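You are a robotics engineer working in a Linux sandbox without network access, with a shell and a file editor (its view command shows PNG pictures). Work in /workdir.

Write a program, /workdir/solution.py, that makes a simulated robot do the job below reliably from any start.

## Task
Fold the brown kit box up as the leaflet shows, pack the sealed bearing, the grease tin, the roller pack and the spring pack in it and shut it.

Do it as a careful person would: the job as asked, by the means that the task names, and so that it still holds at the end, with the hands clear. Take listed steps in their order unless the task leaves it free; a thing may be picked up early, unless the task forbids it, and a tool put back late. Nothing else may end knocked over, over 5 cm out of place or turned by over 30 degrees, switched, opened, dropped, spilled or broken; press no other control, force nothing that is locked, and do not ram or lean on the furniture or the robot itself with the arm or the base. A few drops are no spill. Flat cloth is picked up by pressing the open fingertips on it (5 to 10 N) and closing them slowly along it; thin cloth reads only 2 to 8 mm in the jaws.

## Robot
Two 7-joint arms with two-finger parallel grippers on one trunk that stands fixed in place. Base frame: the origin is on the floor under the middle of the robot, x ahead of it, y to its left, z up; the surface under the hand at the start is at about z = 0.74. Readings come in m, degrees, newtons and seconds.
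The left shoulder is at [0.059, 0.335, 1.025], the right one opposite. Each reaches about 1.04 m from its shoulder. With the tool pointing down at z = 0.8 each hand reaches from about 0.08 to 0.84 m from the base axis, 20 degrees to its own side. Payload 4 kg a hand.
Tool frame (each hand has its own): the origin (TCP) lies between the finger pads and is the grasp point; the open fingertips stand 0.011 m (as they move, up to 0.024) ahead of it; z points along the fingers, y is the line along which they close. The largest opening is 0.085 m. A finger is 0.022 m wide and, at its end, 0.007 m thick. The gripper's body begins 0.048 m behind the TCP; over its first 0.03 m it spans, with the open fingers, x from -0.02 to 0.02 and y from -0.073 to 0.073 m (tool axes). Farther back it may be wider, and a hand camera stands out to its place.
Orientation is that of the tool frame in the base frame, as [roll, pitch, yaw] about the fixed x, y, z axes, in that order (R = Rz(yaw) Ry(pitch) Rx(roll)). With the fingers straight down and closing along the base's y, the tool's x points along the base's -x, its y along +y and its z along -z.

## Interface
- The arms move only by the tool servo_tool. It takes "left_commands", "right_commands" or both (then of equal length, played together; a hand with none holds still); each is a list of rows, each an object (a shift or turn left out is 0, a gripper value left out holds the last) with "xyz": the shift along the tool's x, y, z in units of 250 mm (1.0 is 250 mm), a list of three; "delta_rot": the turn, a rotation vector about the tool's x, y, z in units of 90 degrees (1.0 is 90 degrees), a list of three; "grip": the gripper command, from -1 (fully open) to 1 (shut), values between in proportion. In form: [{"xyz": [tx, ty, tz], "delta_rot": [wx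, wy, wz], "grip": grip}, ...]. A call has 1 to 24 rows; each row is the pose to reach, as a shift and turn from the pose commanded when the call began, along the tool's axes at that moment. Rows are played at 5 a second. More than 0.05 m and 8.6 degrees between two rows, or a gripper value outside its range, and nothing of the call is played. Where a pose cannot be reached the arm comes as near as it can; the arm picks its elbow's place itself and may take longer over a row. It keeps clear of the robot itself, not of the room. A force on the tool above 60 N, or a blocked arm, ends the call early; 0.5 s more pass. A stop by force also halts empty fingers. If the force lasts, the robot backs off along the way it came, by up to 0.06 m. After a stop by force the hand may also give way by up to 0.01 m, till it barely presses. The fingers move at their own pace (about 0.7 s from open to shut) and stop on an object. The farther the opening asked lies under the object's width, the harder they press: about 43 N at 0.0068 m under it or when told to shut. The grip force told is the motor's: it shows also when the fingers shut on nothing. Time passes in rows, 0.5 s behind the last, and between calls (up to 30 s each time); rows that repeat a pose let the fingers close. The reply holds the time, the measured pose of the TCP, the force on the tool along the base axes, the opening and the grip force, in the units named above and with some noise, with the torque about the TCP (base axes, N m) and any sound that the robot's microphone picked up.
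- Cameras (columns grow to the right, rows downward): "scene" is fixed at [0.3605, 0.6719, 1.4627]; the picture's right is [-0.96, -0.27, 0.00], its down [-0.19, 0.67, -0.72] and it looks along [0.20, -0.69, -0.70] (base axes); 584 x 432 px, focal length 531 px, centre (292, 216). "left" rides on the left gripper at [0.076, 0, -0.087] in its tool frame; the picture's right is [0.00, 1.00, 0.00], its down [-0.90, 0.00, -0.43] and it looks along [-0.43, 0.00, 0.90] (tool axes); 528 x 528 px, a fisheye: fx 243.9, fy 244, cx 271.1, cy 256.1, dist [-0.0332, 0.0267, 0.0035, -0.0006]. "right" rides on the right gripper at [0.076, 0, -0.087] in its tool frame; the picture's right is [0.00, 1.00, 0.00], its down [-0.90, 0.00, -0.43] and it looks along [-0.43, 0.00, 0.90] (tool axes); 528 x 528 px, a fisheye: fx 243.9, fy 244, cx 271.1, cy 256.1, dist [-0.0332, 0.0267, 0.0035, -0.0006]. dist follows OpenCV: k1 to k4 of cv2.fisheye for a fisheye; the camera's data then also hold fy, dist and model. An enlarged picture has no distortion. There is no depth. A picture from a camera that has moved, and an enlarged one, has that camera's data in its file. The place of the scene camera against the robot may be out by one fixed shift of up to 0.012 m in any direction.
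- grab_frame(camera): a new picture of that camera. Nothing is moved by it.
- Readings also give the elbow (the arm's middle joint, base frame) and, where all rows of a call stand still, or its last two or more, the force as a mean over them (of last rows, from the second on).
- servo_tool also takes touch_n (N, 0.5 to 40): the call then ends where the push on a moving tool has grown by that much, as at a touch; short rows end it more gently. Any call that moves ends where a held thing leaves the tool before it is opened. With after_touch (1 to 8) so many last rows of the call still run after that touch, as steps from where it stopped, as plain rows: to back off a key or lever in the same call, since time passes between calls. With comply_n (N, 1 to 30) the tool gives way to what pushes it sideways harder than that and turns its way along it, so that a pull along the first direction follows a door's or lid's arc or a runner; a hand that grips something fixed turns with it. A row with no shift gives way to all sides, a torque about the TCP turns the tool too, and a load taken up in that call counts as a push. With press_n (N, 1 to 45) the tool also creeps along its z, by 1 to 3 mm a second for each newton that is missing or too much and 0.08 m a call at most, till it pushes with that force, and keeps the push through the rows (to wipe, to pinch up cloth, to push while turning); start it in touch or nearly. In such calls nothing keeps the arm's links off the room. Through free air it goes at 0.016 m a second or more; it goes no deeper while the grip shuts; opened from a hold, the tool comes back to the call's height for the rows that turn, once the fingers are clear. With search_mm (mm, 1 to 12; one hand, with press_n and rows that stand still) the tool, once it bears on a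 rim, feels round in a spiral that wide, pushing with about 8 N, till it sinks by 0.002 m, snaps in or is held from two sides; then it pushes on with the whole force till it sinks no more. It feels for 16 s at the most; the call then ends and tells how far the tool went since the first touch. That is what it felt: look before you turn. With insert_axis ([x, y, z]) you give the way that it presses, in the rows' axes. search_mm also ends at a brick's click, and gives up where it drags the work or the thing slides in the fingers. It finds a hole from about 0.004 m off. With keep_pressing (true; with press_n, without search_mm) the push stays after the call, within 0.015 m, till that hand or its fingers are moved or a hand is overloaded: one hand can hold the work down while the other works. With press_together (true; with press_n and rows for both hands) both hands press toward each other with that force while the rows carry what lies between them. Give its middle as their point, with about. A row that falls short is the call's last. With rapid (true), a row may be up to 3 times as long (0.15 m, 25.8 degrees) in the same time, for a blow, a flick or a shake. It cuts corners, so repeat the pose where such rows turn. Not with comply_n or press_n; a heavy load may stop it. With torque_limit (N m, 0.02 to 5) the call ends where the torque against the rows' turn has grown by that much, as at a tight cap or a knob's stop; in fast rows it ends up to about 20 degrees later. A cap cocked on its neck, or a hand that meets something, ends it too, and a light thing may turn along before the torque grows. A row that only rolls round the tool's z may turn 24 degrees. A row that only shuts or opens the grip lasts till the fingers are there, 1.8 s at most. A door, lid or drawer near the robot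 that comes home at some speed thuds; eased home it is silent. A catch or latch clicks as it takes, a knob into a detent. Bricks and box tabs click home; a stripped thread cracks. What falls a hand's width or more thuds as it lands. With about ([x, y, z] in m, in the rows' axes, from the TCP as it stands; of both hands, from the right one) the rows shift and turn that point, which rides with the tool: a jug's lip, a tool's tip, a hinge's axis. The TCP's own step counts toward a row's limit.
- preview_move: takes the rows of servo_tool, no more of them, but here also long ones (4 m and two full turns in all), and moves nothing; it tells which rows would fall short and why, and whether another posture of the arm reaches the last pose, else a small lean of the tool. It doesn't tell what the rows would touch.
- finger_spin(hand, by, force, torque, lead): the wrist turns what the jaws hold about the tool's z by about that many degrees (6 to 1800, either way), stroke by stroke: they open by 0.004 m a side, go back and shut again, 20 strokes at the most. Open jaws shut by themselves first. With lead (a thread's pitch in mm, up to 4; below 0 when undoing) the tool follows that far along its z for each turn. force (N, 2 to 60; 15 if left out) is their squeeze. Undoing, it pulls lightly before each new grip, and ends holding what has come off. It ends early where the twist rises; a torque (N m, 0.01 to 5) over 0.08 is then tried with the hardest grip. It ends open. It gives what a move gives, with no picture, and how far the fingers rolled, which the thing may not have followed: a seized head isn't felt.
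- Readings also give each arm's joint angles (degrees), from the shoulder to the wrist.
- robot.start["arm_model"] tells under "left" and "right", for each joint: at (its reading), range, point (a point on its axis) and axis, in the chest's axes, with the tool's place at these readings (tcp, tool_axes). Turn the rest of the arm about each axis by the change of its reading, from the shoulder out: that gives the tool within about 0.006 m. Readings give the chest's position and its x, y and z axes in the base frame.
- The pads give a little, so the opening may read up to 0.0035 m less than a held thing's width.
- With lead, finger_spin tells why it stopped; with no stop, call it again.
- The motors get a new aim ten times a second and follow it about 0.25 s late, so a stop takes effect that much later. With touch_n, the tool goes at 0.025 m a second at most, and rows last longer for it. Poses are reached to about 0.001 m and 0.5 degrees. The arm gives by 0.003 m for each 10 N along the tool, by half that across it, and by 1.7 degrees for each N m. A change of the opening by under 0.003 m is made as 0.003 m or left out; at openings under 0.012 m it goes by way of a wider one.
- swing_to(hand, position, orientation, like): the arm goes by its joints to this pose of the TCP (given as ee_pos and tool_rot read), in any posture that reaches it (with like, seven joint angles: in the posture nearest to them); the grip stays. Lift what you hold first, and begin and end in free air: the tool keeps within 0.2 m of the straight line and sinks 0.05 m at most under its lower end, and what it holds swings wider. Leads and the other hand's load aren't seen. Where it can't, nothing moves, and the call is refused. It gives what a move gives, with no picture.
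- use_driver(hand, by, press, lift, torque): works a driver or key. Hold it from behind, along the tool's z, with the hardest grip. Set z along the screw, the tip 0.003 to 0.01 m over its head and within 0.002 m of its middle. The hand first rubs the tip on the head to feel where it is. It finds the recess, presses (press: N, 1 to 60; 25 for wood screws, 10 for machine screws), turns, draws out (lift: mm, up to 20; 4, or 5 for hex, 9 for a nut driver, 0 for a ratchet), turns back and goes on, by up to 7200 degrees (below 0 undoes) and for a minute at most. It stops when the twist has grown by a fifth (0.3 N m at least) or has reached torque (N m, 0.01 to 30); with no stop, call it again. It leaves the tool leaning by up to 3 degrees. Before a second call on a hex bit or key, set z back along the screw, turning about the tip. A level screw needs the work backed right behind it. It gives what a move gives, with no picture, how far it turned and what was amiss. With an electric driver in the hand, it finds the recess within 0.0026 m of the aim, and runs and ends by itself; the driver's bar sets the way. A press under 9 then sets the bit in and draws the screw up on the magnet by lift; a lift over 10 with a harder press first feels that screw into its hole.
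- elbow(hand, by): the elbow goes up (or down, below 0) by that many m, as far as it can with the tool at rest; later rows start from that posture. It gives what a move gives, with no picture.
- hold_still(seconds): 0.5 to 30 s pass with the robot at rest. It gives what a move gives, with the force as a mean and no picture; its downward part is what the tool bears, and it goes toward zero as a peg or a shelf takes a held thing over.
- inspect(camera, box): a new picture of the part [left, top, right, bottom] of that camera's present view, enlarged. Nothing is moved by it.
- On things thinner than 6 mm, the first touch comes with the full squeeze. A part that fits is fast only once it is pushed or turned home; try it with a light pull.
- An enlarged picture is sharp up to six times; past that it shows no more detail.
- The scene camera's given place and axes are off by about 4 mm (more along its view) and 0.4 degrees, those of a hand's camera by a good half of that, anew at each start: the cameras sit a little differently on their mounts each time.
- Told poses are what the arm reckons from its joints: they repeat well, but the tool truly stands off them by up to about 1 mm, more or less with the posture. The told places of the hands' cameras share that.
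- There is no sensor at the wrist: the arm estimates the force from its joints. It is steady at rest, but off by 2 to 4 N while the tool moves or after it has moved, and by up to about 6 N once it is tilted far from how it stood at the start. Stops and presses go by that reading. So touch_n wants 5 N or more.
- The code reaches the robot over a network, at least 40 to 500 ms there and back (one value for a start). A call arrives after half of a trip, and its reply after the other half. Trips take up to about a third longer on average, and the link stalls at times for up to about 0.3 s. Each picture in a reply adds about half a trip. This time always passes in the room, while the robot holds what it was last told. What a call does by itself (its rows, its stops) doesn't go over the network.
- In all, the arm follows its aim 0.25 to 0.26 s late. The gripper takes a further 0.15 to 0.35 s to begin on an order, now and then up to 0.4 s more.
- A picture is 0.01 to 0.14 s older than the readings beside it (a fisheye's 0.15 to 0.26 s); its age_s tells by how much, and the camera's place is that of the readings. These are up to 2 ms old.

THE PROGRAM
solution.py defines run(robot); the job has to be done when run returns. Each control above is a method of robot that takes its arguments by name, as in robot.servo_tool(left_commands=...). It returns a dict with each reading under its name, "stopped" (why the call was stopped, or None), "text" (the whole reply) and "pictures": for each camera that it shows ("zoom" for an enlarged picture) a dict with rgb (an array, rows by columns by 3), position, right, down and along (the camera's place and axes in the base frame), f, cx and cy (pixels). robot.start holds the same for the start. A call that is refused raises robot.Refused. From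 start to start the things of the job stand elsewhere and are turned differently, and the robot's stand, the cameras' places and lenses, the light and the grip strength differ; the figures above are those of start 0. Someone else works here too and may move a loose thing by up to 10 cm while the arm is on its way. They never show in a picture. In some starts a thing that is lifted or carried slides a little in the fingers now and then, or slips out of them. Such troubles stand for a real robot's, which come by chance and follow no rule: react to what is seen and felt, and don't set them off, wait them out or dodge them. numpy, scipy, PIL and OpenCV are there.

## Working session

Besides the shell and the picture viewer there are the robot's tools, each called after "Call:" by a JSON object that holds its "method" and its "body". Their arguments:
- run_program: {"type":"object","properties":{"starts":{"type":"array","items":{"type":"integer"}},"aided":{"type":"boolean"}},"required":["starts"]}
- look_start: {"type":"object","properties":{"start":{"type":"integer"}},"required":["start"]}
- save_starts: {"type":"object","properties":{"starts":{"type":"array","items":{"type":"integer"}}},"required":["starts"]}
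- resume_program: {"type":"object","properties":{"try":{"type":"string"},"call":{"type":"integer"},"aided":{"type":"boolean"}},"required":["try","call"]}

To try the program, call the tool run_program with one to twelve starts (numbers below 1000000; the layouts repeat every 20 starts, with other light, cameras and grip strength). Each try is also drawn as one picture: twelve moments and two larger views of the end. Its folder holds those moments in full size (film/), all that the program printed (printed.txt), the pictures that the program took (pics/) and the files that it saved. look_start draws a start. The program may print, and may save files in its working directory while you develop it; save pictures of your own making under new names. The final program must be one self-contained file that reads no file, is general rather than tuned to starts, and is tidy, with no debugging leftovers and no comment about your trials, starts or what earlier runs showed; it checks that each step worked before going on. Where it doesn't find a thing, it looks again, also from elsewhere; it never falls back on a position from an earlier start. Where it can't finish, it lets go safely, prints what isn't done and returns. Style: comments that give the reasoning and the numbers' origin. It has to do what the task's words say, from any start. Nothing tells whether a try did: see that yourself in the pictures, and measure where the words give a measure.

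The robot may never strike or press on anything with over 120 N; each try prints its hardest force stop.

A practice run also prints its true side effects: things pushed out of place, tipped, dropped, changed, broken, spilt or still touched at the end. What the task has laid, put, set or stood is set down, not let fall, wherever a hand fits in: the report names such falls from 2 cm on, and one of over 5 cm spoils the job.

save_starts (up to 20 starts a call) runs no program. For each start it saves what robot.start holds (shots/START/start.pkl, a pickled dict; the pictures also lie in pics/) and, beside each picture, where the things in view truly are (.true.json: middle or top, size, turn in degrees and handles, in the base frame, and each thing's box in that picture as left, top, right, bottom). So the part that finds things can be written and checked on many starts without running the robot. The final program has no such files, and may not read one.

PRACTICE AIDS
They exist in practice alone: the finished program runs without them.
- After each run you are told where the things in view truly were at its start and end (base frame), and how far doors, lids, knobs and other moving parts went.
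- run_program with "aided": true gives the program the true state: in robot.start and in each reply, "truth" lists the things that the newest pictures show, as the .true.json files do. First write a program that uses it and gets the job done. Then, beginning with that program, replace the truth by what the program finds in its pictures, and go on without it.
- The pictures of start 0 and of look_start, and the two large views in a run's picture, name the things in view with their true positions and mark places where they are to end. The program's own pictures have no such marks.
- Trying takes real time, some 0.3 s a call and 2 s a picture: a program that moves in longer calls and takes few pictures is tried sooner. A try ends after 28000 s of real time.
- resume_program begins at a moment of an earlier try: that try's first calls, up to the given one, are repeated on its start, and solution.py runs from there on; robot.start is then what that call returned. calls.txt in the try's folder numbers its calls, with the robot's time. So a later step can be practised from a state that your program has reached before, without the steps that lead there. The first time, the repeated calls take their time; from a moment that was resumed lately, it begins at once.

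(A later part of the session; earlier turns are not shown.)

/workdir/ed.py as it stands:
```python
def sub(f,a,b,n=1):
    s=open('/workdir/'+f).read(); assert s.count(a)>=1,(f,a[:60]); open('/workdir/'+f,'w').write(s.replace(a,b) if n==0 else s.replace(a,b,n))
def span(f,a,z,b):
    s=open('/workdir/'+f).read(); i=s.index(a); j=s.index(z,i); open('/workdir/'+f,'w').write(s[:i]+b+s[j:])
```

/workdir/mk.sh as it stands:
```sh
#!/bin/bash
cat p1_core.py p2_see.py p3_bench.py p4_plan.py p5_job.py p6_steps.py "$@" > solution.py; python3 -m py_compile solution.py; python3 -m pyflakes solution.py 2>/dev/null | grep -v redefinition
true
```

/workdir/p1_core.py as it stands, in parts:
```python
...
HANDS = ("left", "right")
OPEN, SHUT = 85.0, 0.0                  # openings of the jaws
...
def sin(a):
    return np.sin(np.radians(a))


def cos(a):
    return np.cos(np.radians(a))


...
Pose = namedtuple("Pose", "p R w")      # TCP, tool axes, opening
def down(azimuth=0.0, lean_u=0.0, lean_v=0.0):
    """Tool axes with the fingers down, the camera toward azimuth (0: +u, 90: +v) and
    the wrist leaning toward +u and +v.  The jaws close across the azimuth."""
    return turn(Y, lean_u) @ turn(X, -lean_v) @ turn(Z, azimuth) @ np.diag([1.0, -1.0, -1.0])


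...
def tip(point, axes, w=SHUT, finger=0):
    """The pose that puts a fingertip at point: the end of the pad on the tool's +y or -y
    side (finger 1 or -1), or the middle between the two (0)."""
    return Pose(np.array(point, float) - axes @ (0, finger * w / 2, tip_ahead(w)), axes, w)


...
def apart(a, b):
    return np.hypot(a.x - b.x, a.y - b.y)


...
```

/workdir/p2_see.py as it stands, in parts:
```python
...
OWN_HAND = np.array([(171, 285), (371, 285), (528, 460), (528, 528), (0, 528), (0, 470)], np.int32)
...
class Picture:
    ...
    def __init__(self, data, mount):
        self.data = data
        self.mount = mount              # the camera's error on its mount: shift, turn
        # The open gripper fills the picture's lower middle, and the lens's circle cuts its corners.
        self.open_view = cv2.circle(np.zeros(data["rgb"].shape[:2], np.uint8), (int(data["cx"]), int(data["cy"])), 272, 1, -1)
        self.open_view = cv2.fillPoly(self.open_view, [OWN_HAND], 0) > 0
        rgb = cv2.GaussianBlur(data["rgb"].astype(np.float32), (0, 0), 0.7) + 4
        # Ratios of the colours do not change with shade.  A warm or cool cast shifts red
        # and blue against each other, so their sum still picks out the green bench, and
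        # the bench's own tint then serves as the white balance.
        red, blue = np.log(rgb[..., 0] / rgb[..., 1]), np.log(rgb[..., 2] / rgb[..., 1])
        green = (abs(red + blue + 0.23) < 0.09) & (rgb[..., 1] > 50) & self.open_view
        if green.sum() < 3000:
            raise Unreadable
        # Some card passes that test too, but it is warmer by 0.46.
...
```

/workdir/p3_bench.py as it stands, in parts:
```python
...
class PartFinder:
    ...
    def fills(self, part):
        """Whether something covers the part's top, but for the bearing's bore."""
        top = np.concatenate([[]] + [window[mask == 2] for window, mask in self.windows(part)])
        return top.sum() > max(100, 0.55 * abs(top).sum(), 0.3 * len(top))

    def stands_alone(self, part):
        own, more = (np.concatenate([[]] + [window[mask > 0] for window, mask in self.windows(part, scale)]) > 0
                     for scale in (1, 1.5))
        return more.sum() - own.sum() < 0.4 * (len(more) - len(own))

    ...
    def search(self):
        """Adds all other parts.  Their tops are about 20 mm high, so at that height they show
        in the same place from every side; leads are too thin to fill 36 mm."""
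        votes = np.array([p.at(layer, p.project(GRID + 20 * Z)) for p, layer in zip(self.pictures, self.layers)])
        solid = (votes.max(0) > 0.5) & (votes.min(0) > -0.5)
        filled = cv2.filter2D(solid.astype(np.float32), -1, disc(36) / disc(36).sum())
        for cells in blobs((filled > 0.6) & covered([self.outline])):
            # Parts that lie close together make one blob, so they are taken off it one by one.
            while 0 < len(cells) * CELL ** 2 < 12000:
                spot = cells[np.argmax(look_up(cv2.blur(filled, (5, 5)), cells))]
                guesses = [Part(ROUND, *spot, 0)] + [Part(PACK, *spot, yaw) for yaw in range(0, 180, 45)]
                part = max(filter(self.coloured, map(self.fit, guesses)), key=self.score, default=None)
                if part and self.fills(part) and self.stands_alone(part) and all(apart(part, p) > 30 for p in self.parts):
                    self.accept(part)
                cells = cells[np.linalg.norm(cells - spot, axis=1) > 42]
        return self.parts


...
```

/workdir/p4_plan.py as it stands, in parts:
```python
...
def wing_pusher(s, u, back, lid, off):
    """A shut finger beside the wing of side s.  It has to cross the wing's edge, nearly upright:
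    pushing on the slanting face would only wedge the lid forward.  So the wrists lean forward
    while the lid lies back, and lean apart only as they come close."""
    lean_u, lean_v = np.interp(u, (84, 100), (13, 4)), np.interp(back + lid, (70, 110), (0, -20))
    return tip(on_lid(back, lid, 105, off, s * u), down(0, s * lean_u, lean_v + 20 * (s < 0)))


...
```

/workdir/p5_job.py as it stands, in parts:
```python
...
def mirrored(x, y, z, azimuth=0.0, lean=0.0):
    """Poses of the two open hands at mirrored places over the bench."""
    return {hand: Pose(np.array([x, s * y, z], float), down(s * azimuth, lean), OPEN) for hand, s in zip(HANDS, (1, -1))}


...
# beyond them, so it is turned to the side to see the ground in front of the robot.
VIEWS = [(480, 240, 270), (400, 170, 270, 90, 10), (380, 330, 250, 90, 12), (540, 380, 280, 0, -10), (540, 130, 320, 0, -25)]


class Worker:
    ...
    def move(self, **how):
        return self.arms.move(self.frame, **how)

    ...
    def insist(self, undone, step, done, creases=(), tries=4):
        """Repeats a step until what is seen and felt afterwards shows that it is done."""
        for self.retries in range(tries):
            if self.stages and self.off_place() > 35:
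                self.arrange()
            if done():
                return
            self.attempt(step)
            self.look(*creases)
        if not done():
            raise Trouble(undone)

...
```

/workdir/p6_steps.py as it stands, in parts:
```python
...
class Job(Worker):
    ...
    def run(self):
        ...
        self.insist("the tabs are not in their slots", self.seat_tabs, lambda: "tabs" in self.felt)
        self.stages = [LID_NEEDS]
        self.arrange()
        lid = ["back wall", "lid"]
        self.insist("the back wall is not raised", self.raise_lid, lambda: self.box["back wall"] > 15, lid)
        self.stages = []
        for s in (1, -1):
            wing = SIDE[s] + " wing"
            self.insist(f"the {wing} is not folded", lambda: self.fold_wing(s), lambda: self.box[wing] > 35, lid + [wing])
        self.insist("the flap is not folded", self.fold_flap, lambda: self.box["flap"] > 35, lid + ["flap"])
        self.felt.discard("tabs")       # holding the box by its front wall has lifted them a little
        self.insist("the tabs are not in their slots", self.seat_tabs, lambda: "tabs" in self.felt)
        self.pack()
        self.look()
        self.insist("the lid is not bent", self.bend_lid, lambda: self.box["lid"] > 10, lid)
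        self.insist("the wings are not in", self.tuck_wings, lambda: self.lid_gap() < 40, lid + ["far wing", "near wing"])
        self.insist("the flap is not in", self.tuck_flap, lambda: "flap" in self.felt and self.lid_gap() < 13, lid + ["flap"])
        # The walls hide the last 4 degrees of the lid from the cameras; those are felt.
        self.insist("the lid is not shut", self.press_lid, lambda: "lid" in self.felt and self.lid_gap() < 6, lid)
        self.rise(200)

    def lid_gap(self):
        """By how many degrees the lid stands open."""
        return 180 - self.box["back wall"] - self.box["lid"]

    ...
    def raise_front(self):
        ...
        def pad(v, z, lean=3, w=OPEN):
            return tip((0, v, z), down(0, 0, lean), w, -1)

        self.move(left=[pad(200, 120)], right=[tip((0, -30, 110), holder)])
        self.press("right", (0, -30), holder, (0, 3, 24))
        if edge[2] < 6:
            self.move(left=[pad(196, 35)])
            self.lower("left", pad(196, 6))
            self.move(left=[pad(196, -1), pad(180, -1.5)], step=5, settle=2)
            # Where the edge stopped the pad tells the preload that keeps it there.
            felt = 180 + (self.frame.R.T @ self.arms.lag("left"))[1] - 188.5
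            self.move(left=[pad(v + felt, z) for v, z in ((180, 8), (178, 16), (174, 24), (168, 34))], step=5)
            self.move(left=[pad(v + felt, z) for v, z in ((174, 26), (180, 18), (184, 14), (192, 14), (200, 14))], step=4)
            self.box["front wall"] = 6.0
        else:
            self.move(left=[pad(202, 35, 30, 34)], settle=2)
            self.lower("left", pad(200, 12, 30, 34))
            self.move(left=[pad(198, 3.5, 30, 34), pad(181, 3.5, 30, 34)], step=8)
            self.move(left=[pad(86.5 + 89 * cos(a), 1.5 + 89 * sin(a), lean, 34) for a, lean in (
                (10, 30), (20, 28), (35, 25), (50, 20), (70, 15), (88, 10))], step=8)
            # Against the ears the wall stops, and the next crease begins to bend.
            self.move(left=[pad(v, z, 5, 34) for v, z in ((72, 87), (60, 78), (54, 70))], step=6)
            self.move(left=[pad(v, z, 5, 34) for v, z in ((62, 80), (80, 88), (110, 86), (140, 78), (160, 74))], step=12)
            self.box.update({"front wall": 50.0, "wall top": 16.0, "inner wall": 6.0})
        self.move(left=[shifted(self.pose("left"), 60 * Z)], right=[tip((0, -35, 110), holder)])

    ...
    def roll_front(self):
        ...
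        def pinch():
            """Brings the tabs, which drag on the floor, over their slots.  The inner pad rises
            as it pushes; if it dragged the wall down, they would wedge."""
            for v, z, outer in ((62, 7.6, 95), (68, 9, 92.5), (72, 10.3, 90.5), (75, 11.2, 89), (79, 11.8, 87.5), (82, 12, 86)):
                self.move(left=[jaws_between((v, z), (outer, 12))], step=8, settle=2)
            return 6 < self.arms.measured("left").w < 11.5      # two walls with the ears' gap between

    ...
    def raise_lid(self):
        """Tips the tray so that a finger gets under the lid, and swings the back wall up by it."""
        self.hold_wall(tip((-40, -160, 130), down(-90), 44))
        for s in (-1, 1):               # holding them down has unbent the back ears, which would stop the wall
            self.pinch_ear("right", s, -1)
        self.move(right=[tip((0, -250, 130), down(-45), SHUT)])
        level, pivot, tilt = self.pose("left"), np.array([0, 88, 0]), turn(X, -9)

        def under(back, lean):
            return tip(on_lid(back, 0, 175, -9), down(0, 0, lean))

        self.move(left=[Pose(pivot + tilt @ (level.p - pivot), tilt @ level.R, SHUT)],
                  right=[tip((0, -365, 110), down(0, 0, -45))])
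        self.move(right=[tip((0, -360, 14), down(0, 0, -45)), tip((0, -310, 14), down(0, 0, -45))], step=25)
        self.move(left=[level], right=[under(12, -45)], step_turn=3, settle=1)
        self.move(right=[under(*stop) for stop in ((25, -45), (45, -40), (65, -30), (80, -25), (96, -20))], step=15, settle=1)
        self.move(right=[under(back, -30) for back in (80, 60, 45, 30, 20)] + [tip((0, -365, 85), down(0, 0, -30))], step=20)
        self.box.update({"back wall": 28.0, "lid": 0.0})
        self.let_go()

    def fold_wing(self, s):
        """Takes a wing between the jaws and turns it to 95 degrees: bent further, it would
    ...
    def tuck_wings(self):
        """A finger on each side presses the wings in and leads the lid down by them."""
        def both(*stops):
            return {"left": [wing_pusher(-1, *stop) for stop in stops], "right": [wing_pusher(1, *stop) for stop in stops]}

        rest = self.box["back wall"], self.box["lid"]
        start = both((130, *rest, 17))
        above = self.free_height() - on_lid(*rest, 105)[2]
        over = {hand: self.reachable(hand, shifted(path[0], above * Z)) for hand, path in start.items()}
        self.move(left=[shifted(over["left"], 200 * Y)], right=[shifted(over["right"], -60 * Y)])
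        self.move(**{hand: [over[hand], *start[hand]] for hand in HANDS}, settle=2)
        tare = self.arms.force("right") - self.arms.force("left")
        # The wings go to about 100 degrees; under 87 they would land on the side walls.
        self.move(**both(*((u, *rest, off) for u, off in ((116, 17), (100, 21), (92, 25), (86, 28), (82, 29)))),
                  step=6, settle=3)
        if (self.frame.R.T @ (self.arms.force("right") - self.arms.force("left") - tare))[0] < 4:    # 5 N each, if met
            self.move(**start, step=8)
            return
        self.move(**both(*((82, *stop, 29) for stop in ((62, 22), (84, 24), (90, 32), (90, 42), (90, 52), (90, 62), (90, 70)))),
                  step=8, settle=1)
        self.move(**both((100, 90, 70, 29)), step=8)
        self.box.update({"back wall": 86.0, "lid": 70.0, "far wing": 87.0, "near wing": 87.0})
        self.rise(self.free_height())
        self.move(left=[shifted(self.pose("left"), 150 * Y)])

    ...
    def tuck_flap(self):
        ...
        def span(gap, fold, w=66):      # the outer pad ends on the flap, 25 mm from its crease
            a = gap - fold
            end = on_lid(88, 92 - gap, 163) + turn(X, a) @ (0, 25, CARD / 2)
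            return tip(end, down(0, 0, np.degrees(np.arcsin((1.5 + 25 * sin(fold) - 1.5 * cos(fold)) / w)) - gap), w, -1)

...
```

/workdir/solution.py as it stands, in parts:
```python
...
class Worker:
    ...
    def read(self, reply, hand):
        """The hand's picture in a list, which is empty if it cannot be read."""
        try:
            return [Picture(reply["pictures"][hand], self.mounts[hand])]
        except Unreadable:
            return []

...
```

```bash
cd /workdir; ./mk.sh; wc -l solution.py; awk 'length>120{print FILENAME":"FNR": "length}' p?_*.py; python3 - <<'E'
import ast,re,collections
s=open('/workdir/solution.py').read(); t=ast.parse(s)
names=collections.Counter(re.findall(r'[A-Za-z_]\w*',s))
d=set()
for n in ast.walk(t):
    if isinstance(n,(ast.FunctionDef,ast.ClassDef)): d.add(n.name)
    if isinstance(n,ast.Name) and isinstance(n.ctx,ast.Store): d.add(n.id)
    if isinstance(n,ast.Attribute) and isinstance(n.ctx,ast.Store): d.add(n.attr)
    if isinstance(n,ast.alias): d.add(n.asname or n.name)
    if isinstance(n,ast.arg): d.add(n.arg)
print('once:',[k for k in d if names[k]<2])
E
grep -n -i "start [0-9]\|trial\|run [0-9]\|earlier\|debug" solution.py | cut -c1-140; sed -n 1,40p p1_core.py
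```

```text
1631 solution.py
p2_see.py:19: 126
p3_bench.py:174: 122
p5_job.py:7: 121
p5_job.py:12: 125
p6_steps.py:48: 122
p6_steps.py:55: 122
p6_steps.py:56: 126
p6_steps.py:144: 122
p6_steps.py:154: 121
p6_steps.py:183: 128
p6_steps.py:253: 126
p6_steps.py:254: 125
p6_steps.py:343: 123
p6_steps.py:358: 128
p6_steps.py:381: 121
once: []
435:                    trial = dict(guess, **{key: guess[key] + way * step * scale})
436:                    value = score(trial)
438:                        guess, best, better = trial, value, True
457:            trial = {id(mount): z[n + 6 * i:n + 6 * i + 6] for i, mount in enumerate(mounts)}
459:            return np.concatenate([edge_errors(placed, e, trial.get(id(e.picture.mount))) + z[n - 1]
480:    def score(trial):
481:        return overlap(trial, pictures)
489:                          key=lambda trial: score(trial) - abs(trial[name] - expected[name]))
622:        return Part(**climb(lambda trial: self.score(Part(**trial)), guess._asdict(), steps, 4))
831:    def score(trial):
832:        return -place_cost(bench, now, Frame(**trial), stages)
"""Fold the kit box as its leaflet shows, pack the four parts and shut it.

Lengths are in mm and angles in degrees.  "World" is the base frame with z counted
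from the bench top.  The box frame stands on the bench under the middle of the box's
floor: v runs from the lid to the front wall, u across the box, away from the robot.
"""
from collections import namedtuple
from contextlib import suppress

import cv2
import numpy as np
from scipy.optimize import least_squares
from scipy.spatial.transform import Rotation

BENCH = np.array([0.0, 0.0, 740.0])     # the bench top in the base frame
HANDS = ("left", "right")
OPEN, SHUT = 85.0, 0.0                  # openings of the jaws


class Trouble(Exception):
    """A step cannot be finished; the text says what is left undone."""


class Missed(Trouble):
    """A hand did not meet what it expected; it backs out, looks and tries again."""


def sin(a):
    return np.sin(np.radians(a))


def cos(a):
    return np.cos(np.radians(a))


def turn(axis, a):
    """Rotation matrix of a degrees about a unit axis."""
    x, y, z = axis
    k = np.array([[0, -z, y], [z, 0, -x], [-y, x, 0]], float)
    return np.eye(3) + sin(a) * k + (1 - cos(a)) * k @ k
```

```bash
cd /workdir; sed -i 's/\btrial\b/option/g' p2_see.py p3_bench.py p4_plan.py; python3 - <<'E'
from ed import *
sub('p2_see.py','''        self.open_view = cv2.circle(np.zeros(data["rgb"].shape[:2], np.uint8), (int(data["cx"]), int(data["cy"])), 272, 1, -1)
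        self.open_view = cv2.fillPoly(self.open_view, [OWN_HAND], 0) > 0
''','''        lens = cv2.circle(np.zeros(data["rgb"].shape[:2], np.uint8), (int(data["cx"]), int(data["cy"])), 272, 1, -1)
        self.open_view = cv2.fillPoly(lens, [OWN_HAND], 0) > 0
''')
sub('p3_bench.py','''                if part and self.fills(part) and self.stands_alone(part) and all(apart(part, p) > 30 for p in self.parts):
''','''                if (part and self.fills(part) and self.stands_alone(part)
                        and all(apart(part, other) > 30 for other in self.parts)):
''')
f='p5_job.py'
sub(f,'''    return {hand: Pose(np.array([x, s * y, z], float), down(s * azimuth, lean), OPEN) for hand, s in zip(HANDS, (1, -1))}''','''    return {hand: Pose(np.array([x, s * y, z], float), down(s * azimuth, lean), OPEN)
            for hand, s in zip(HANDS, (1, -1))}''')
sub(f,'''(380, 330, 250, 90, 12), (540, 380''','''(380, 330, 250, 90, 12),
         (540, 380''')
f='p6_steps.py'
sub(f,'''            self.insist(f"the {wing} is not folded", lambda: self.fold_wing(s), lambda: self.box[wing] > 35, lid + [wing])''','''            self.insist(f"the {wing} is not folded", lambda: self.fold_wing(s),
                        lambda: self.box[wing] > 35, lid + [wing])''')
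sub(f,'''        self.insist("the wings are not in", self.tuck_wings, lambda: self.lid_gap() < 40, lid + ["far wing", "near wing"])
        self.insist("the flap is not in", self.tuck_flap, lambda: "flap" in self.felt and self.lid_gap() < 13, lid + ["flap"])''','''        self.insist("the wings are not in", self.tuck_wings,
                    lambda: self.lid_gap() < 40, lid + ["far wing", "near wing"])
        self.insist("the flap is not in", self.tuck_flap,
                    lambda: "flap" in self.felt and self.lid_gap() < 13, lid + ["flap"])''')
sub(f,'''            self.move(left=[pad(v + felt, z) for v, z in ((174, 26), (180, 18), (184, 14), (192, 14), (200, 14))], step=4)''','''            self.move(left=[pad(v + felt, z) for v, z in (
                (174, 26), (180, 18), (184, 14), (192, 14), (200, 14))], step=4)''')
sub(f,'''            self.move(left=[pad(v, z, 5, 34) for v, z in ((62, 80), (80, 88), (110, 86), (140, 78), (160, 74))], step=12)''','''            self.move(left=[pad(v, z, 5, 34) for v, z in (
                (62, 80), (80, 88), (110, 86), (140, 78), (160, 74))], step=12)''')
sub(f,'''            for v, z, outer in ((62, 7.6, 95), (68, 9, 92.5), (72, 10.3, 90.5), (75, 11.2, 89), (79, 11.8, 87.5), (82, 12, 86)):''','''            for v, z, outer in ((62, 7.6, 95), (68, 9, 92.5), (72, 10.3, 90.5),
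                                (75, 11.2, 89), (79, 11.8, 87.5), (82, 12, 86)):''')
sub(f,'''        self.move(right=[under(*stop) for stop in ((25, -45), (45, -40), (65, -30), (80, -25), (96, -20))], step=15, settle=1)
        self.move(right=[under(back, -30) for back in (80, 60, 45, 30, 20)] + [tip((0, -365, 85), down(0, 0, -30))], step=20)''','''        self.move(right=[under(*stop) for stop in ((25, -45), (45, -40), (65, -30), (80, -25), (96, -20))],
                  step=15, settle=1)
        self.move(right=[under(back, -30) for back in (80, 60, 45, 30, 20)] + [tip((0, -365, 85), down(0, 0, -30))],
                  step=20)''')
sub(f,'''            return {"left": [wing_pusher(-1, *stop) for stop in stops], "right": [wing_pusher(1, *stop) for stop in stops]}''','''            return {hand: [wing_pusher(s, *stop) for stop in stops] for hand, s in zip(HANDS, (-1, 1))}''')
sub(f,'''        self.move(**both(*((82, *stop, 29) for stop in ((62, 22), (84, 24), (90, 32), (90, 42), (90, 52), (90, 62), (90, 70)))),
                  step=8, settle=1)''','''        self.move(**both(*((82, *stop, 29) for stop in (
            (62, 22), (84, 24), (90, 32), (90, 42), (90, 52), (90, 62), (90, 70)))), step=8, settle=1)''')
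sub(f,'''            return tip(end, down(0, 0, np.degrees(np.arcsin((1.5 + 25 * sin(fold) - 1.5 * cos(fold)) / w)) - gap), w, -1)''','''            drop = 1.5 + 25 * sin(fold) - 1.5 * cos(fold)   # of that place under the lid's top
            return tip(end, down(0, 0, np.degrees(np.arcsin(drop / w)) - gap), w, -1)''')
f='p5_job.py'
sub(f,'''        for self.retries in range(tries):
''','''        for retries in range(tries):
            self.retries = retries
''')
E
./mk.sh; awk 'length>120{print FILENAME":"FNR": "length}' p?_*.py; python3 -c "import ast;ast.parse(open('solution.py').read())"; grep -c "_log\|truth\|pickle" solution.py; sed -n '/^class Arms/,$p' p1_core.py
```

```text
0
class Arms:
    """Plays paths of absolute poses.  The robot's rows count from the pose last
    commanded, so that pose is kept here as the aim."""

    def __init__(self, robot):
        self.robot = robot
        self.reply = robot.start
        self.aim = {hand: self.measured(hand) for hand in HANDS}
        self.heard = ""

    def measured(self, hand):
        r = self.reply
        return Pose(np.array(r[hand + "_ee_pos"]) * 1000 - BENCH,
                    Rotation.from_euler("xyz", r[hand + "_tool_rot"], degrees=True).as_matrix(),
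                    min(r[hand + "_opening"] * 1000, OPEN))

    def force(self, hand):
        return np.array(self.reply[hand + "_contact_force"])

    def lag(self, hand):
        """How far something keeps the tool from its aim: 2 to 3 N for each mm."""
        return self.measured(hand).p - self.aim[hand].p

    def take_reading_as_aim(self, hand):
        self.aim[hand] = self.measured(hand)._replace(w=self.aim[hand].w)

    def swing(self, hand, pose, like):
        self.reply = self.robot.swing_to(
            hand=hand, position=((pose.p + BENCH) / 1000).tolist(), like=like,
            orientation=Rotation.from_matrix(pose.R).as_euler("xyz", degrees=True).tolist())
        self.aim[hand] = pose._replace(w=self.aim[hand].w)

    def cut(self, paths, step, step_turn):
        """Cuts the paths into rows of at most step mm and step_turn degrees; the hands
        reach their n-th waypoints together."""
        rows = {hand: [self.aim[hand]] for hand in paths}
        for i in range(max(map(len, paths.values()))):
            legs = {hand: (rows[hand][-1], path[min(i, len(path) - 1)]) for hand, path in paths.items()}
            n = max(max(np.linalg.norm(b.p - a.p) / step, np.linalg.norm(turn_between(a, b)) / step_turn, 1)
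                    for a, b in legs.values())
            n = int(np.ceil(n - 1e-6))
            for hand, (a, b) in legs.items():
                rows[hand] += [between(a, b, (k + 1) / n) for k in range(n)]
        return {hand: poses[1:] for hand, poses in rows.items()}

    def commands(self, hand, poses):
        aim = self.aim[hand]
        rows = [{"xyz": (aim.R.T @ (pose.p - aim.p) / 250).tolist(),
                 "delta_rot": (turn_between(aim, pose) / 90).tolist()} for pose in poses]
        if any(abs(pose.w - aim.w) > 1e-6 for pose in poses):
            for row, pose in zip(rows, poses):
                row["grip"] = float(np.clip(1 - 2 * pose.w / OPEN, -1, 1))
        return rows

    def move(self, frame, step=35.0, step_turn=7.0, settle=0, touch=None, carrying=False, **paths):
        """Moves the hands through waypoints given in frame, e.g. left=[a, b], right=[c], and stands
        for settle more rows.  False if a push of touch N ended it, or the load left the jaws."""
        paths = {hand: [frame.world(pose) for pose in path] for hand, path in paths.items()}
        rows = {hand: poses + poses[-1:] * settle for hand, poses in self.cut(paths, step, step_turn).items()}
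        breaks = 0
        while any(rows.values()):
            # 22 rows of 7 degrees keep a call's turn under the half turn that a row can name.
            part = {hand: poses[:22] for hand, poses in rows.items()}
            orders = {hand + "_commands": self.commands(hand, poses) for hand, poses in part.items()}
            self.reply = self.robot.servo_tool(**orders, **({"touch_n": touch} if touch else {}))
            self.heard += "".join(line for line in self.reply["text"].split("\n") if line.startswith("heard"))
            stopped = self.reply["stopped"] or ""
            if not stopped and "out of reach" not in self.reply["text"]:
                for hand in part:
                    self.aim[hand], rows[hand] = part[hand][-1], rows[hand][22:]
                continue
            # The call has ended early, and the robot now aims at where it is.
            reached = np.argmin(sum(np.array([mismatch(pose, self.measured(hand)) for pose in poses])
                                    for hand, poses in part.items()))
            for hand in part:
                self.aim[hand] = self.measured(hand)._replace(w=part[hand][reached].w)
            slid, breaks = "left the tool" in stopped, breaks + 1
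            if carrying if slid else stopped and touch:
                return False
            if not stopped and all(mismatch(poses[-1], self.aim[hand]) < 6 for hand, poses in rows.items()):
                break
            if stopped and not slid or breaks > 8:
                raise Missed("a move could not be finished")
            # Card that slides through the jaws is part of folding it, and the row after
            # one that was out of reach need not be.
            rows = self.cut({hand: poses[reached + 1:] or poses[-1:] for hand, poses in rows.items()}, step, step_turn)
        return True
```

```bash
cd /workdir; mkdir -p old/v078; cp p?_*.py solution.py old/v078/; md5sum solution.py
```

```text
bf6fcefa834253c131eeb21cd1f82583  solution.py
```

Call:
{"method": "run_program", "body": {"starts": [100,101,102,103,104,105,106,107,108,109]}}

```text
start 100: the program ran to its end; ended at 1030 s after 540 calls; force stops 0; side effects: none; picture: runs/078_start100/film.png
truly, at the start (base frame, m): brown kit box middle [0.552, 0.05, 0.741], turned -169.0 degrees; sealed bearing middle [0.453, 0.289, 0.749], turned -17.0 degrees; brown kit box inside top [0.553, 0.048, 0.743], turned -169.0 degrees; grease tin middle [0.546, 0.297, 0.75], turned 57.0 degrees; roller pack middle [0.511, -0.364, 0.751], turned 86.0 degrees; spring pack middle [0.629, -0.353, 0.751], turned -95.0 degrees; brown kit box right lid wing middle [0.502, -0.185, 0.741], turned to 0.0 degrees (shut 90.0, open 0.0); brown kit box lid middle [0.595, -0.163, 0.741], turned to 0.0 degrees (shut 90.0, open 0.0); brown kit box right back ear middle [0.47, -0.08, 0.741], turned to 0.0 degrees (shut 90.0, open 0.0); brown kit box lid flap middle [0.615, -0.263, 0.741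], turned to 0.0 degrees (shut 90.0, open 0.0); brown kit box back wall middle [0.574, -0.059, 0.741], turned to -0.0 degrees (shut 90.0, open 0.0); brown kit box right front ear middle [0.426, 0.139, 0.741], turned to -0.0 degrees (shut 90.0, open 0.0); brown kit box left lid wing middle [0.69, -0.148, 0.741], turned to 0.0 degrees (shut 90.0, open 0.0); brown kit box inner wall middle [0.52, 0.213, 0.741], turned to 0.0 degrees (shut 90.0, open 0.0); brown kit box wall top middle [0.525, 0.186, 0.741], turned to -0.0 degrees (shut 90.0, open 0.0); brown kit box front wall middle [0.531, 0.159, 0.741], turned to -0.0 degrees (shut 90.0, open 0.0)
truly, at the end (base frame, m): brown kit box inside top [0.533, 0.059, 0.743], turned -175.0 degrees; brown kit box wall top middle [0.525, 0.144, 0.791], turned to 88.4 degrees (shut 90.0, open 0.0); brown kit box lid flap middle [0.526, 0.136, 0.77], turned to 87.4 degrees (shut 90.0, open 0.0); brown kit box right front ear middle [0.473, 0.139, 0.766], turned to 89.6 degrees (shut 90.0, open 0.0); brown kit box front wall middle [0.525, 0.147, 0.766], turned to 89.4 degrees (shut 90.0, open 0.0); brown kit box inner wall middle [0.525, 0.14, 0.767], turned to 90.8 degrees (shut 90.0, open 0.0); brown kit box lid middle [0.533, 0.054, 0.79], turned to 92.4 degrees (shut 90.0, open 0.0); brown kit box right lid wing middle [0.455, 0.05, 0.771], turned to 87.7 degrees (shut 90.0, open 0.0); brown kit box right side middle [0.451, 0.054, 0.766], turned to 89.2 degrees (shut 90.0, open 0.0); brown kit box back wall middle [0.54, -0.026, 0.766], turned to 87.9 degrees (shut 90.0, open 0.0); brown kit box left lid wing middle [0.61, 0.064, 0.771], turned to 87.7 degrees (shut 90.0, open 0.0); brown kit box left side middle [0.614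, 0.068, 0.766], turned to 89.2 degrees (shut 90.0, open 0.0); yellow plug middle [0.469, -0.452, 0.747], turned -90.0 degrees
truly, parts that move: brown kit box right lid wing turns from 90 (shut) to 0 (open) degrees: 0 at the start, 0 to 101.4 on the way, 87.7 at the end; brown kit box lid turns from 90 (shut) to 0 (open) degrees: 0 at the start, -1.3 to 92.4 on the way, 92.4 at the end; brown kit box right back ear turns from 90 (shut) to 0 (open) degrees: 0 at the start, -0.1 to 169.8 on the way, 92.2 at the end; brown kit box lid flap turns from 90 (shut) to 0 (open) degrees: 0 at the start, -0.2 to 103.7 on the way, 87.4 at the end; brown kit box back wall turns from 90 (shut) to 0 (open) degrees: -0 at the start, -0.1 to 90.7 on the way, 87.9 at the end; brown kit box right front ear turns from 90 (shut) to 0 (open) degrees: -0 at the start, -0 to 169 on the way, 89.6 at the end; brown kit box left lid wing turns from 90 (shut) to 0 (open) degrees: 0 at the start, 0 to 98.8 on the way, 87.7 at the end; brown kit box inner wall turns from 90 (shut) to 0 (open) degrees: 0 at the start, 0 to 109 on the way, 90.8 at the end
The box is folded, packed and shut.

start 101: the program ran to its end; ended at 1079 s after 571 calls; force stops 0; side effects: none; picture: runs/078_start101/film.png
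truly, at the start (base frame, m): brown kit box middle [0.585, -0.049, 0.741], turned 168.0 degrees; sealed bearing middle [0.492, 0.238, 0.749], turned 2.0 degrees; brown kit box inside top [0.585, -0.05, 0.743], turned 168.0 degrees; grease tin middle [0.656, 0.216, 0.75], turned 49.0 degrees; roller pack middle [0.62, -0.423, 0.751], turned -109.0 degrees; spring pack middle [0.711, -0.353, 0.751], turned 76.0 degrees; brown kit box right front ear middle [0.506, 0.084, 0.741], turned to -0.0 degrees (shut 90.0, open 0.0); brown kit box inner wall middle [0.621, 0.114, 0.741], turned to 0.0 degrees (shut 90.0, open 0.0); brown kit box lid flap middle [0.516, -0.36, 0.741], turned to 0.0 degrees (shut 90.0, open 0.0); brown kit box wall top middle [0.615, 0.087, 0.741], turned to -0.0 degrees (shut 90.0, open 0.0); brown kit box front wall middle [0.609, 0.06, 0.741], turned to -0.0 degrees (shut 90.0, open 0.0); brown kit box lid middle [0.538, -0.261, 0.741], turned to 0.0 degrees (shut 90.0, open 0.0); brown kit box right lid wing middle [0.444, -0.243, 0.741], turned to 0.0 degrees (shut 90.0, open 0.0); brown kit box left lid wing middle [0.631, -0.285, 0.741], turned to 0.0 degrees (shut 90.0, open 0.0); brown kit box right side middle [0.482, -0.026, 0.741], turned to 0.0 degrees (shut 90.0, open 0.0); yellow plug middle [0.469, -0.502, 0.747], turned -90.0 degrees
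truly, at the end (base frame, m): brown kit box inside top [0.529, 0.001, 0.743], turned 176.0 degrees; brown kit box wall top middle [0.535, 0.086, 0.791], turned to 89.5 degrees (shut 90.0, open 0.0); brown kit box right front ear middle [0.482, 0.09, 0.766], turned to 89.6 degrees (shut 90.0, open 0.0); brown kit box lid flap middle [0.534, 0.079, 0.769], turned to 88.8 degrees (shut 90.0, open 0.0); brown kit box front wall middle [0.535, 0.09, 0.766], turned to 89.4 degrees (shut 90.0, open 0.0); brown kit box inner wall middle [0.535, 0.083, 0.766], turned to 89.7 degrees (shut 90.0, open 0.0); brown kit box lid middle [0.529, -0.003, 0.79], turned to 91.2 degrees (shut 90.0, open 0.0); brown kit box right lid wing middle [0.452, 0.006, 0.771], turned to 87.7 degrees (shut 90.0, open 0.0); brown kit box right side middle [0.448, 0.008, 0.766], turned to 89.2 degrees (shut 90.0, open 0.0); brown kit box back wall middle [0.524, -0.084, 0.766], turned to 89.2 degrees (shut 90.0, open 0.0); brown kit box left lid wing middle [0.607, -0.005, 0.771], turned to 87.7 degrees (shut 90.0, open 0.0); brown kit box left side middle [0.611, -0.002, 0.766], turned to 89.2 degrees (shut 90.0, open 0.0); box leaflet middle [0.88, -0.047, 0.873], turned -91.0 degrees; yellow plug middle [0.469, -0.502, 0.747], turned -90.0 degrees
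truly, parts that move: brown kit box right front ear turns from 90 (shut) to 0 (open) degrees: -0 at the start, -0 to 171.5 on the way, 89.6 at the end; brown kit box inner wall turns from 90 (shut) to 0 (open) degrees: 0 at the start, 0 to 110.6 on the way, 89.7 at the end; brown kit box lid flap turns from 90 (shut) to 0 (open) degrees: 0 at the start, -1 to 103.8 on the way, 88.8 at the end; brown kit box wall top turns from 90 (shut) to 0 (open) degrees: -0 at the start, -0 to 98.5 on the way, 89.5 at the end; brown kit box front wall turns from 90 (shut) to 0 (open) degrees: -0 at the start, -0 to 98.6 on the way, 89.4 at the end; brown kit box lid turns from 90 (shut) to 0 (open) degrees: 0 at the start, -0.4 to 91.2 on the way, 91.2 at the end; brown kit box right lid wing turns from 90 (shut) to 0 (open) degrees: 0 at the start, 0 to 100.9 on the way, 87.7 at the end; brown kit box left lid wing turns from 90 (shut) to 0 (open) degrees: 0 at the start, 0 to 100.5 on the way, 87.7 at the end
The box is folded, packed and shut.

start 102: the program ran to its end; ended at 951 s after 489 calls; force stops 0; side effects: none; picture: runs/078_start102/film.png
truly, at the start (base frame, m): brown kit box middle [0.442, 0.012, 0.741], turned -171.0 degrees; sealed bearing middle [0.335, 0.273, 0.749], turned 129.0 degrees; brown kit box inside top [0.443, 0.011, 0.743], turned -171.0 degrees; grease tin middle [0.564, 0.254, 0.75], turned -94.0 degrees; roller pack middle [0.705, -0.345, 0.751], turned 140.0 degrees; spring pack middle [0.317, -0.372, 0.751], turned -89.0 degrees; brown kit box lid flap middle [0.492, -0.302, 0.741], turned to 0.0 degrees (shut 90.0, open 0.0); brown kit box left front ear middle [0.529, 0.14, 0.741], turned to -0.0 degrees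 (shut 90.0, open 0.0); brown kit box inner wall middle [0.416, 0.177, 0.741], turned to 0.0 degrees (shut 90.0, open 0.0); brown kit box wall top middle [0.421, 0.15, 0.741], turned to -0.0 degrees (shut 90.0, open 0.0); brown kit box front wall middle [0.425, 0.122, 0.741], turned to -0.0 degrees (shut 90.0, open 0.0); brown kit box left lid wing middle [0.572, -0.19, 0.741], turned to 0.0 degrees (shut 90.0, open 0.0); brown kit box lid middle [0.476, -0.202, 0.741], turned to 0.0 degrees (shut 90.0, open 0.0); yellow lead middle [0.472, -0.452, 0.743]; yellow plug middle [0.625, -0.452, 0.747], turned -90.0 degrees; brown kit box right lid wing middle [0.382, -0.221, 0.741], turned to 0.0 degrees (shut 90.0, open 0.0)
truly, at the end (base frame, m): brown kit box inside top [0.446, 0.005, 0.743], turned -170.0 degrees; brown kit box wall top middle [0.431, 0.089, 0.791], turned to 89.4 degrees (shut 90.0, open 0.0); brown kit box lid flap middle [0.433, 0.08, 0.769], turned to 86.5 degrees (shut 90.0, open 0.0); brown kit box front wall middle [0.431, 0.092, 0.766], turned to 89.4 degrees (shut 90.0, open 0.0); brown kit box inner wall middle [0.432, 0.085, 0.766], turned to 89.8 degrees (shut 90.0, open 0.0); brown kit box lid middle [0.447, -0.001, 0.79], turned to 93.2 degrees (shut 90.0, open 0.0); brown kit box right lid wing middle [0.37, -0.011, 0.771], turned to 87.7 degrees (shut 90.0, open 0.0); brown kit box right side middle [0.365, -0.008, 0.766], turned to 89.3 degrees (shut 90.0, open 0.0); brown kit box back wall middle [0.461, -0.08, 0.766], turned to 87.4 degrees (shut 90.0, open 0.0); brown kit box left lid wing middle [0.523, 0.016, 0.771], turned to 87.7 degrees (shut 90.0, open 0.0); brown kit box left side middle [0.526, 0.02, 0.766], turned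 to 89.3 degrees (shut 90.0, open 0.0); brown kit box left back ear middle [0.514, -0.067, 0.766], turned to 89.5 degrees (shut 90.0, open 0.0); yellow plug middle [0.319, -0.452, 0.747], turned -90.0 degrees; yellow lead middle [0.472, -0.452, 0.743]; yellow plug middle [0.319, -0.498, 0.747], turned -90.0 degrees; yellow lead middle [0.472, -0.498, 0.743]
truly, parts that move: brown kit box lid flap turns from 90 (shut) to 0 (open) degrees: 0 at the start, -0.3 to 104.3 on the way, 86.5 at the end; brown kit box left front ear turns from 90 (shut) to 0 (open) degrees: -0 at the start, -0 to 169.1 on the way, 89.6 at the end; brown kit box inner wall turns from 90 (shut) to 0 (open) degrees: 0 at the start, 0 to 108.2 on the way, 89.8 at the end; brown kit box wall top turns from 90 (shut) to 0 (open) degrees: -0 at the start, -0 to 98 on the way, 89.4 at the end; brown kit box front wall turns from 90 (shut) to 0 (open) degrees: -0 at the start, -0 to 97.8 on the way, 89.4 at the end; brown kit box left lid wing turns from 90 (shut) to 0 (open) degrees: 0 at the start, -0.2 to 97.6 on the way, 87.7 at the end; brown kit box lid turns from 90 (shut) to 0 (open) degrees: 0 at the start, -1.2 to 93.2 on the way, 93.2 at the end; brown kit box right lid wing turns from 90 (shut) to 0 (open) degrees: 0 at the start, 0 to 102.6 on the way, 87.7 at the end
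The box is folded, packed and shut.

start 103: the program ran to its end; ended at 1265 s after 523 calls; force stops 0; side effects: none; picture: runs/078_start103/film.png
truly, at the start (base frame, m): brown kit box middle [0.568, 0.016, 0.741], turned 152.0 degrees; sealed bearing middle [0.702, 0.244, 0.749], turned 133.0 degrees; brown kit box inside top [0.567, 0.014, 0.743], turned 152.0 degrees; grease tin middle [0.433, 0.254, 0.75], turned -131.0 degrees; roller pack middle [0.466, -0.343, 0.751], turned -97.0 degrees; spring pack middle [0.612, -0.391, 0.751], turned 43.0 degrees; brown kit box left lid wing middle [0.549, -0.224, 0.741], turned to 0.0 degrees (shut 90.0, open 0.0); brown kit box lid middle [0.466, -0.176, 0.741], turned to 0.0 degrees (shut 90.0, open 0.0); brown kit box right front ear middle [0.527, 0.165, 0.741], turned to -0.0 degrees (shut 90.0, open 0.0); brown kit box lid flap middle [0.418, -0.266, 0.741], turned to 0.0 degrees (shut 90.0, open 0.0); brown kit box back wall middle [0.516, -0.082, 0.741], turned to -0.0 degrees (shut 90.0, open 0.0); brown kit box right side middle [0.474, 0.066, 0.741], turned to 0.0 degrees (shut 90.0, open 0.0); brown kit box left back ear middle [0.609, -0.132, 0.741], turned to 0.0 degrees (shut 90.0, open 0.0); brown kit box front wall middle [0.62, 0.114, 0.741], turned to -0.0 degrees (shut 90.0, open 0.0); brown kit box right lid wing middle [0.38, -0.134, 0.741], turned to 0.0 degrees (shut 90.0, open 0.0); brown kit box wall top middle [0.633, 0.139, 0.741], turned to -0.0 degrees (shut 90.0, open 0.0)
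truly, at the end (base frame, m): brown kit box inside top [0.543, 0.032, 0.743], turned 174.0 degrees; brown kit box wall top middle [0.552, 0.117, 0.791], turned to 89.9 degrees (shut 90.0, open 0.0); brown kit box right front ear middle [0.499, 0.122, 0.766], turned to 89.6 degrees (shut 90.0, open 0.0); brown kit box lid flap middle [0.551, 0.109, 0.77], turned to 87.5 degrees (shut 90.0, open 0.0); brown kit box front wall middle [0.552, 0.12, 0.766], turned to 89.4 degrees (shut 90.0, open 0.0); brown kit box inner wall middle [0.551, 0.113, 0.766], turned to 89.3 degrees (shut 90.0, open 0.0); brown kit box lid middle [0.542, 0.027, 0.79], turned to 92.3 degrees (shut 90.0, open 0.0); brown kit box right lid wing middle [0.465, 0.039, 0.771], turned to 87.7 degrees (shut 90.0, open 0.0); brown kit box right side middle [0.461, 0.043, 0.766], turned to 89.2 degrees (shut 90.0, open 0.0); brown kit box back wall middle [0.533, -0.053, 0.766], turned to 88.0 degrees (shut 90.0, open 0.0); brown kit box left lid wing middle [0.62, 0.022, 0.771], turned to 87.7 degrees (shut 90.0, open 0.0); brown kit box left side middle [0.624, 0.025, 0.766], turned to 89.2 degrees (shut 90.0, open 0.0); box leaflet middle [0.901, 0.052, 0.873], turned -84.0 degrees; yellow plug middle [0.419, -0.452, 0.747], turned -90.0 degrees; yellow lead middle [0.572, -0.452, 0.743]; yellow plug middle [0.419, -0.498, 0.747], turned -90.0 degrees
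truly, parts that move: brown kit box left lid wing turns from 90 (shut) to 0 (open) degrees: 0 at the start, 0 to 101 on the way, 87.7 at the end; brown kit box lid turns from 90 (shut) to 0 (open) degrees: 0 at the start, -1.5 to 92.3 on the way, 92.3 at the end; brown kit box right front ear turns from 90 (shut) to 0 (open) degrees: -0 at the start, -0 to 171.7 on the way, 89.6 at the end; brown kit box lid flap turns from 90 (shut) to 0 (open) degrees: 0 at the start, -0.4 to 103.9 on the way, 87.5 at the end; brown kit box back wall turns from 90 (shut) to 0 (open) degrees: -0 at the start, -0 to 90.7 on the way, 88 at the end; brown kit box right side turns from 90 (shut) to 0 (open) degrees: 0 at the start, 0 to 133 on the way, 89.2 at the end; brown kit box left back ear turns from 90 (shut) to 0 (open) degrees: 0 at the start, -0.2 to 172 on the way, 89.4 at the end; brown kit box front wall turns from 90 (shut) to 0 (open) degrees: -0 at the start, -0 to 99.7 on the way, 89.4 at the end
The box is folded, packed and shut.

start 104: the program ran to its end; ended at 1141 s after 525 calls; force stops 0; side effects: none; picture: runs/078_start104/film.png
truly, at the start (base frame, m): brown kit box middle [0.534, 0.189, 0.741], turned 180.0 degrees; sealed bearing middle [0.307, 0.395, 0.749], turned 117.0 degrees; brown kit box inside top [0.534, 0.188, 0.743], turned 180.0 degrees; grease tin middle [0.489, 0.473, 0.75], turned 3.0 degrees; roller pack middle [0.32, -0.149, 0.751], turned -150.0 degrees; spring pack middle [0.554, -0.24, 0.751], turned -163.0 degrees; brown kit box right lid wing middle [0.437, -0.031, 0.741], turned to 0.0 degrees (shut 90.0, open 0.0); brown kit box right back ear middle [0.428, 0.079, 0.741], turned to 0.0 degrees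 (shut 90.0, open 0.0); brown kit box inner wall middle [0.535, 0.356, 0.741], turned to 0.0 degrees (shut 90.0, open 0.0); brown kit box lid middle [0.533, -0.028, 0.741], turned to 0.0 degrees (shut 90.0, open 0.0); brown kit box wall top middle [0.535, 0.329, 0.741], turned to -0.0 degrees (shut 90.0, open 0.0); brown kit box back wall middle [0.534, 0.078, 0.741], turned to -0.0 degrees (shut 90.0, open 0.0); brown kit box lid flap middle [0.533, -0.129, 0.741], turned to 0.0 degrees (shut 90.0, open 0.0); brown kit box front wall middle [0.535, 0.301, 0.741], turned to -0.0 degrees (shut 90.0, open 0.0); brown kit box right side middle [0.428, 0.19, 0.741], turned to 0.0 degrees (shut 90.0, open 0.0); brown kit box left front ear middle [0.641, 0.301, 0.741], turned to -0.0 degrees (shut 90.0, open 0.0)
truly, at the end (base frame, m): brown kit box inside top [0.511, 0.124, 0.743], turned 179.0 degrees; brown kit box wall top middle [0.512, 0.21, 0.791], turned to 88.9 degrees (shut 90.0, open 0.0); brown kit box lid flap middle [0.512, 0.203, 0.769], turned to 90.5 degrees (shut 90.0, open 0.0); brown kit box right front ear middle [0.459, 0.21, 0.766], turned to 89.6 degrees (shut 90.0, open 0.0); brown kit box front wall middle [0.512, 0.213, 0.766], turned to 89.4 degrees (shut 90.0, open 0.0); brown kit box inner wall middle [0.512, 0.206, 0.766], turned to 90.3 degrees (shut 90.0, open 0.0); brown kit box lid middle [0.511, 0.122, 0.79], turned to 89.8 degrees (shut 90.0, open 0.0); brown kit box right lid wing middle [0.433, 0.126, 0.771], turned to 87.7 degrees (shut 90.0, open 0.0); brown kit box right side middle [0.429, 0.127, 0.766], turned to 89.2 degrees (shut 90.0, open 0.0); brown kit box back wall middle [0.51, 0.04, 0.766], turned to 90.6 degrees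 (shut 90.0, open 0.0); brown kit box left lid wing middle [0.589, 0.124, 0.771], turned to 87.7 degrees (shut 90.0, open 0.0); brown kit box left side middle [0.593, 0.125, 0.766], turned to 89.2 degrees (shut 90.0, open 0.0); brown kit box left back ear middle [0.565, 0.045, 0.766], turned to 95.1 degrees (shut 90.0, open 0.0); yellow plug middle [0.319, -0.302, 0.747], turned -90.0 degrees; yellow lead middle [0.472, -0.302, 0.743]; yellow plug middle [0.319, -0.348, 0.747], turned -90.0 degrees
truly, parts that move: brown kit box right lid wing turns from 90 (shut) to 0 (open) degrees: 0 at the start, 0 to 100.5 on the way, 87.7 at the end; brown kit box right back ear turns from 90 (shut) to 0 (open) degrees: 0 at the start, 0 to 172 on the way, 95.1 at the end; brown kit box inner wall turns from 90 (shut) to 0 (open) degrees: 0 at the start, 0 to 103.8 on the way, 90.3 at the end; brown kit box lid turns from 90 (shut) to 0 (open) degrees: 0 at the start, -1.3 to 89.8 on the way, 89.8 at the end; brown kit box wall top turns from 90 (shut) to 0 (open) degrees: -0 at the start, -0 to 98.6 on the way, 88.9 at the end; brown kit box back wall turns from 90 (shut) to 0 (open) degrees: -0 at the start, -0 to 90.7 on the way, 90.6 at the end; brown kit box lid flap turns from 90 (shut) to 0 (open) degrees: 0 at the start, -0.7 to 107.7 on the way, 90.5 at the end; brown kit box front wall turns from 90 (shut) to 0 (open) degrees: -0 at the start, -0 to 97.4 on the way, 89.4 at the end
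The box is folded, packed and shut.

start 105: the program ran to its end; ended at 1031 s after 552 calls; force stops 0; side effects: none; picture: runs/078_start105/film.png
truly, at the start (base frame, m): brown kit box middle [0.583, 0.026, 0.741], turned -158.0 degrees; sealed bearing middle [0.504, 0.393, 0.749], turned 113.0 degrees; brown kit box inside top [0.584, 0.025, 0.743], turned -158.0 degrees; grease tin middle [0.6, 0.381, 0.75], turned 48.0 degrees; roller pack middle [0.469, -0.178, 0.751], turned 18.0 degrees; spring pack middle [0.465, -0.28, 0.751], turned 31.0 degrees; brown kit box right back ear middle [0.527, -0.116, 0.741], turned to 0.0 degrees (shut 90.0, open 0.0); brown kit box right side middle [0.485, -0.014, 0.741], turned to 0.0 degrees (shut 90.0, open 0.0); brown kit box right lid wing middle [0.578, -0.214, 0.741], turned to 0.0 degrees (shut 90.0, open 0.0); brown kit box inner wall middle [0.52, 0.181, 0.741], turned to 0.0 degrees (shut 90.0, open 0.0); brown kit box wall top middle [0.53, 0.155, 0.741], turned to -0.0 degrees (shut 90.0, open 0.0); brown kit box back wall middle [0.625, -0.077, 0.741], turned to -0.0 degrees (shut 90.0, open 0.0); yellow plug middle [0.469, -0.352, 0.747], turned -90.0 degrees; brown kit box front wall middle [0.541, 0.129, 0.741], turned to -0.0 degrees (shut 90.0, open 0.0); brown kit box right front ear middle [0.442, 0.09, 0.741], turned to -0.0 degrees (shut 90.0, open 0.0); brown kit box lid middle [0.665, -0.175, 0.741], turned to 0.0 degrees (shut 90.0, open 0.0)
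truly, at the end (base frame, m): brown kit box inside top [0.55, 0.048, 0.743], turned -179.0 degrees; brown kit box wall top middle [0.549, 0.133, 0.791], turned to 89.5 degrees (shut 90.0, open 0.0); brown kit box lid flap middle [0.549, 0.126, 0.77], turned to 90.0 degrees (shut 90.0, open 0.0); brown kit box front wall middle [0.549, 0.136, 0.766], turned to 89.4 degrees (shut 90.0, open 0.0); brown kit box inner wall middle [0.549, 0.129, 0.766], turned to 89.7 degrees (shut 90.0, open 0.0); brown kit box lid middle [0.55, 0.045, 0.79], turned to 90.2 degrees (shut 90.0, open 0.0); brown kit box right lid wing middle [0.472, 0.047, 0.771], turned to 87.7 degrees (shut 90.0, open 0.0); brown kit box right side middle [0.468, 0.048, 0.766], turned to 89.2 degrees (shut 90.0, open 0.0); brown kit box back wall middle [0.551, -0.037, 0.766], turned to 90.0 degrees (shut 90.0, open 0.0); brown kit box left lid wing middle [0.628, 0.049, 0.771], turned to 87.7 degrees (shut 90.0, open 0.0); brown kit box left side middle [0.632, 0.051, 0.766], turned to 89.2 degrees (shut 90.0, open 0.0); yellow plug middle [0.469, -0.352, 0.747], turned -90.0 degrees; yellow plug middle [0.47, -0.4, 0.747], turned -76.0 degrees; yellow lead middle [0.622, -0.352, 0.743]; yellow plug middle [0.469, -0.444, 0.747], turned -90.0 degrees; yellow lead middle [0.621, -0.387, 0.743]
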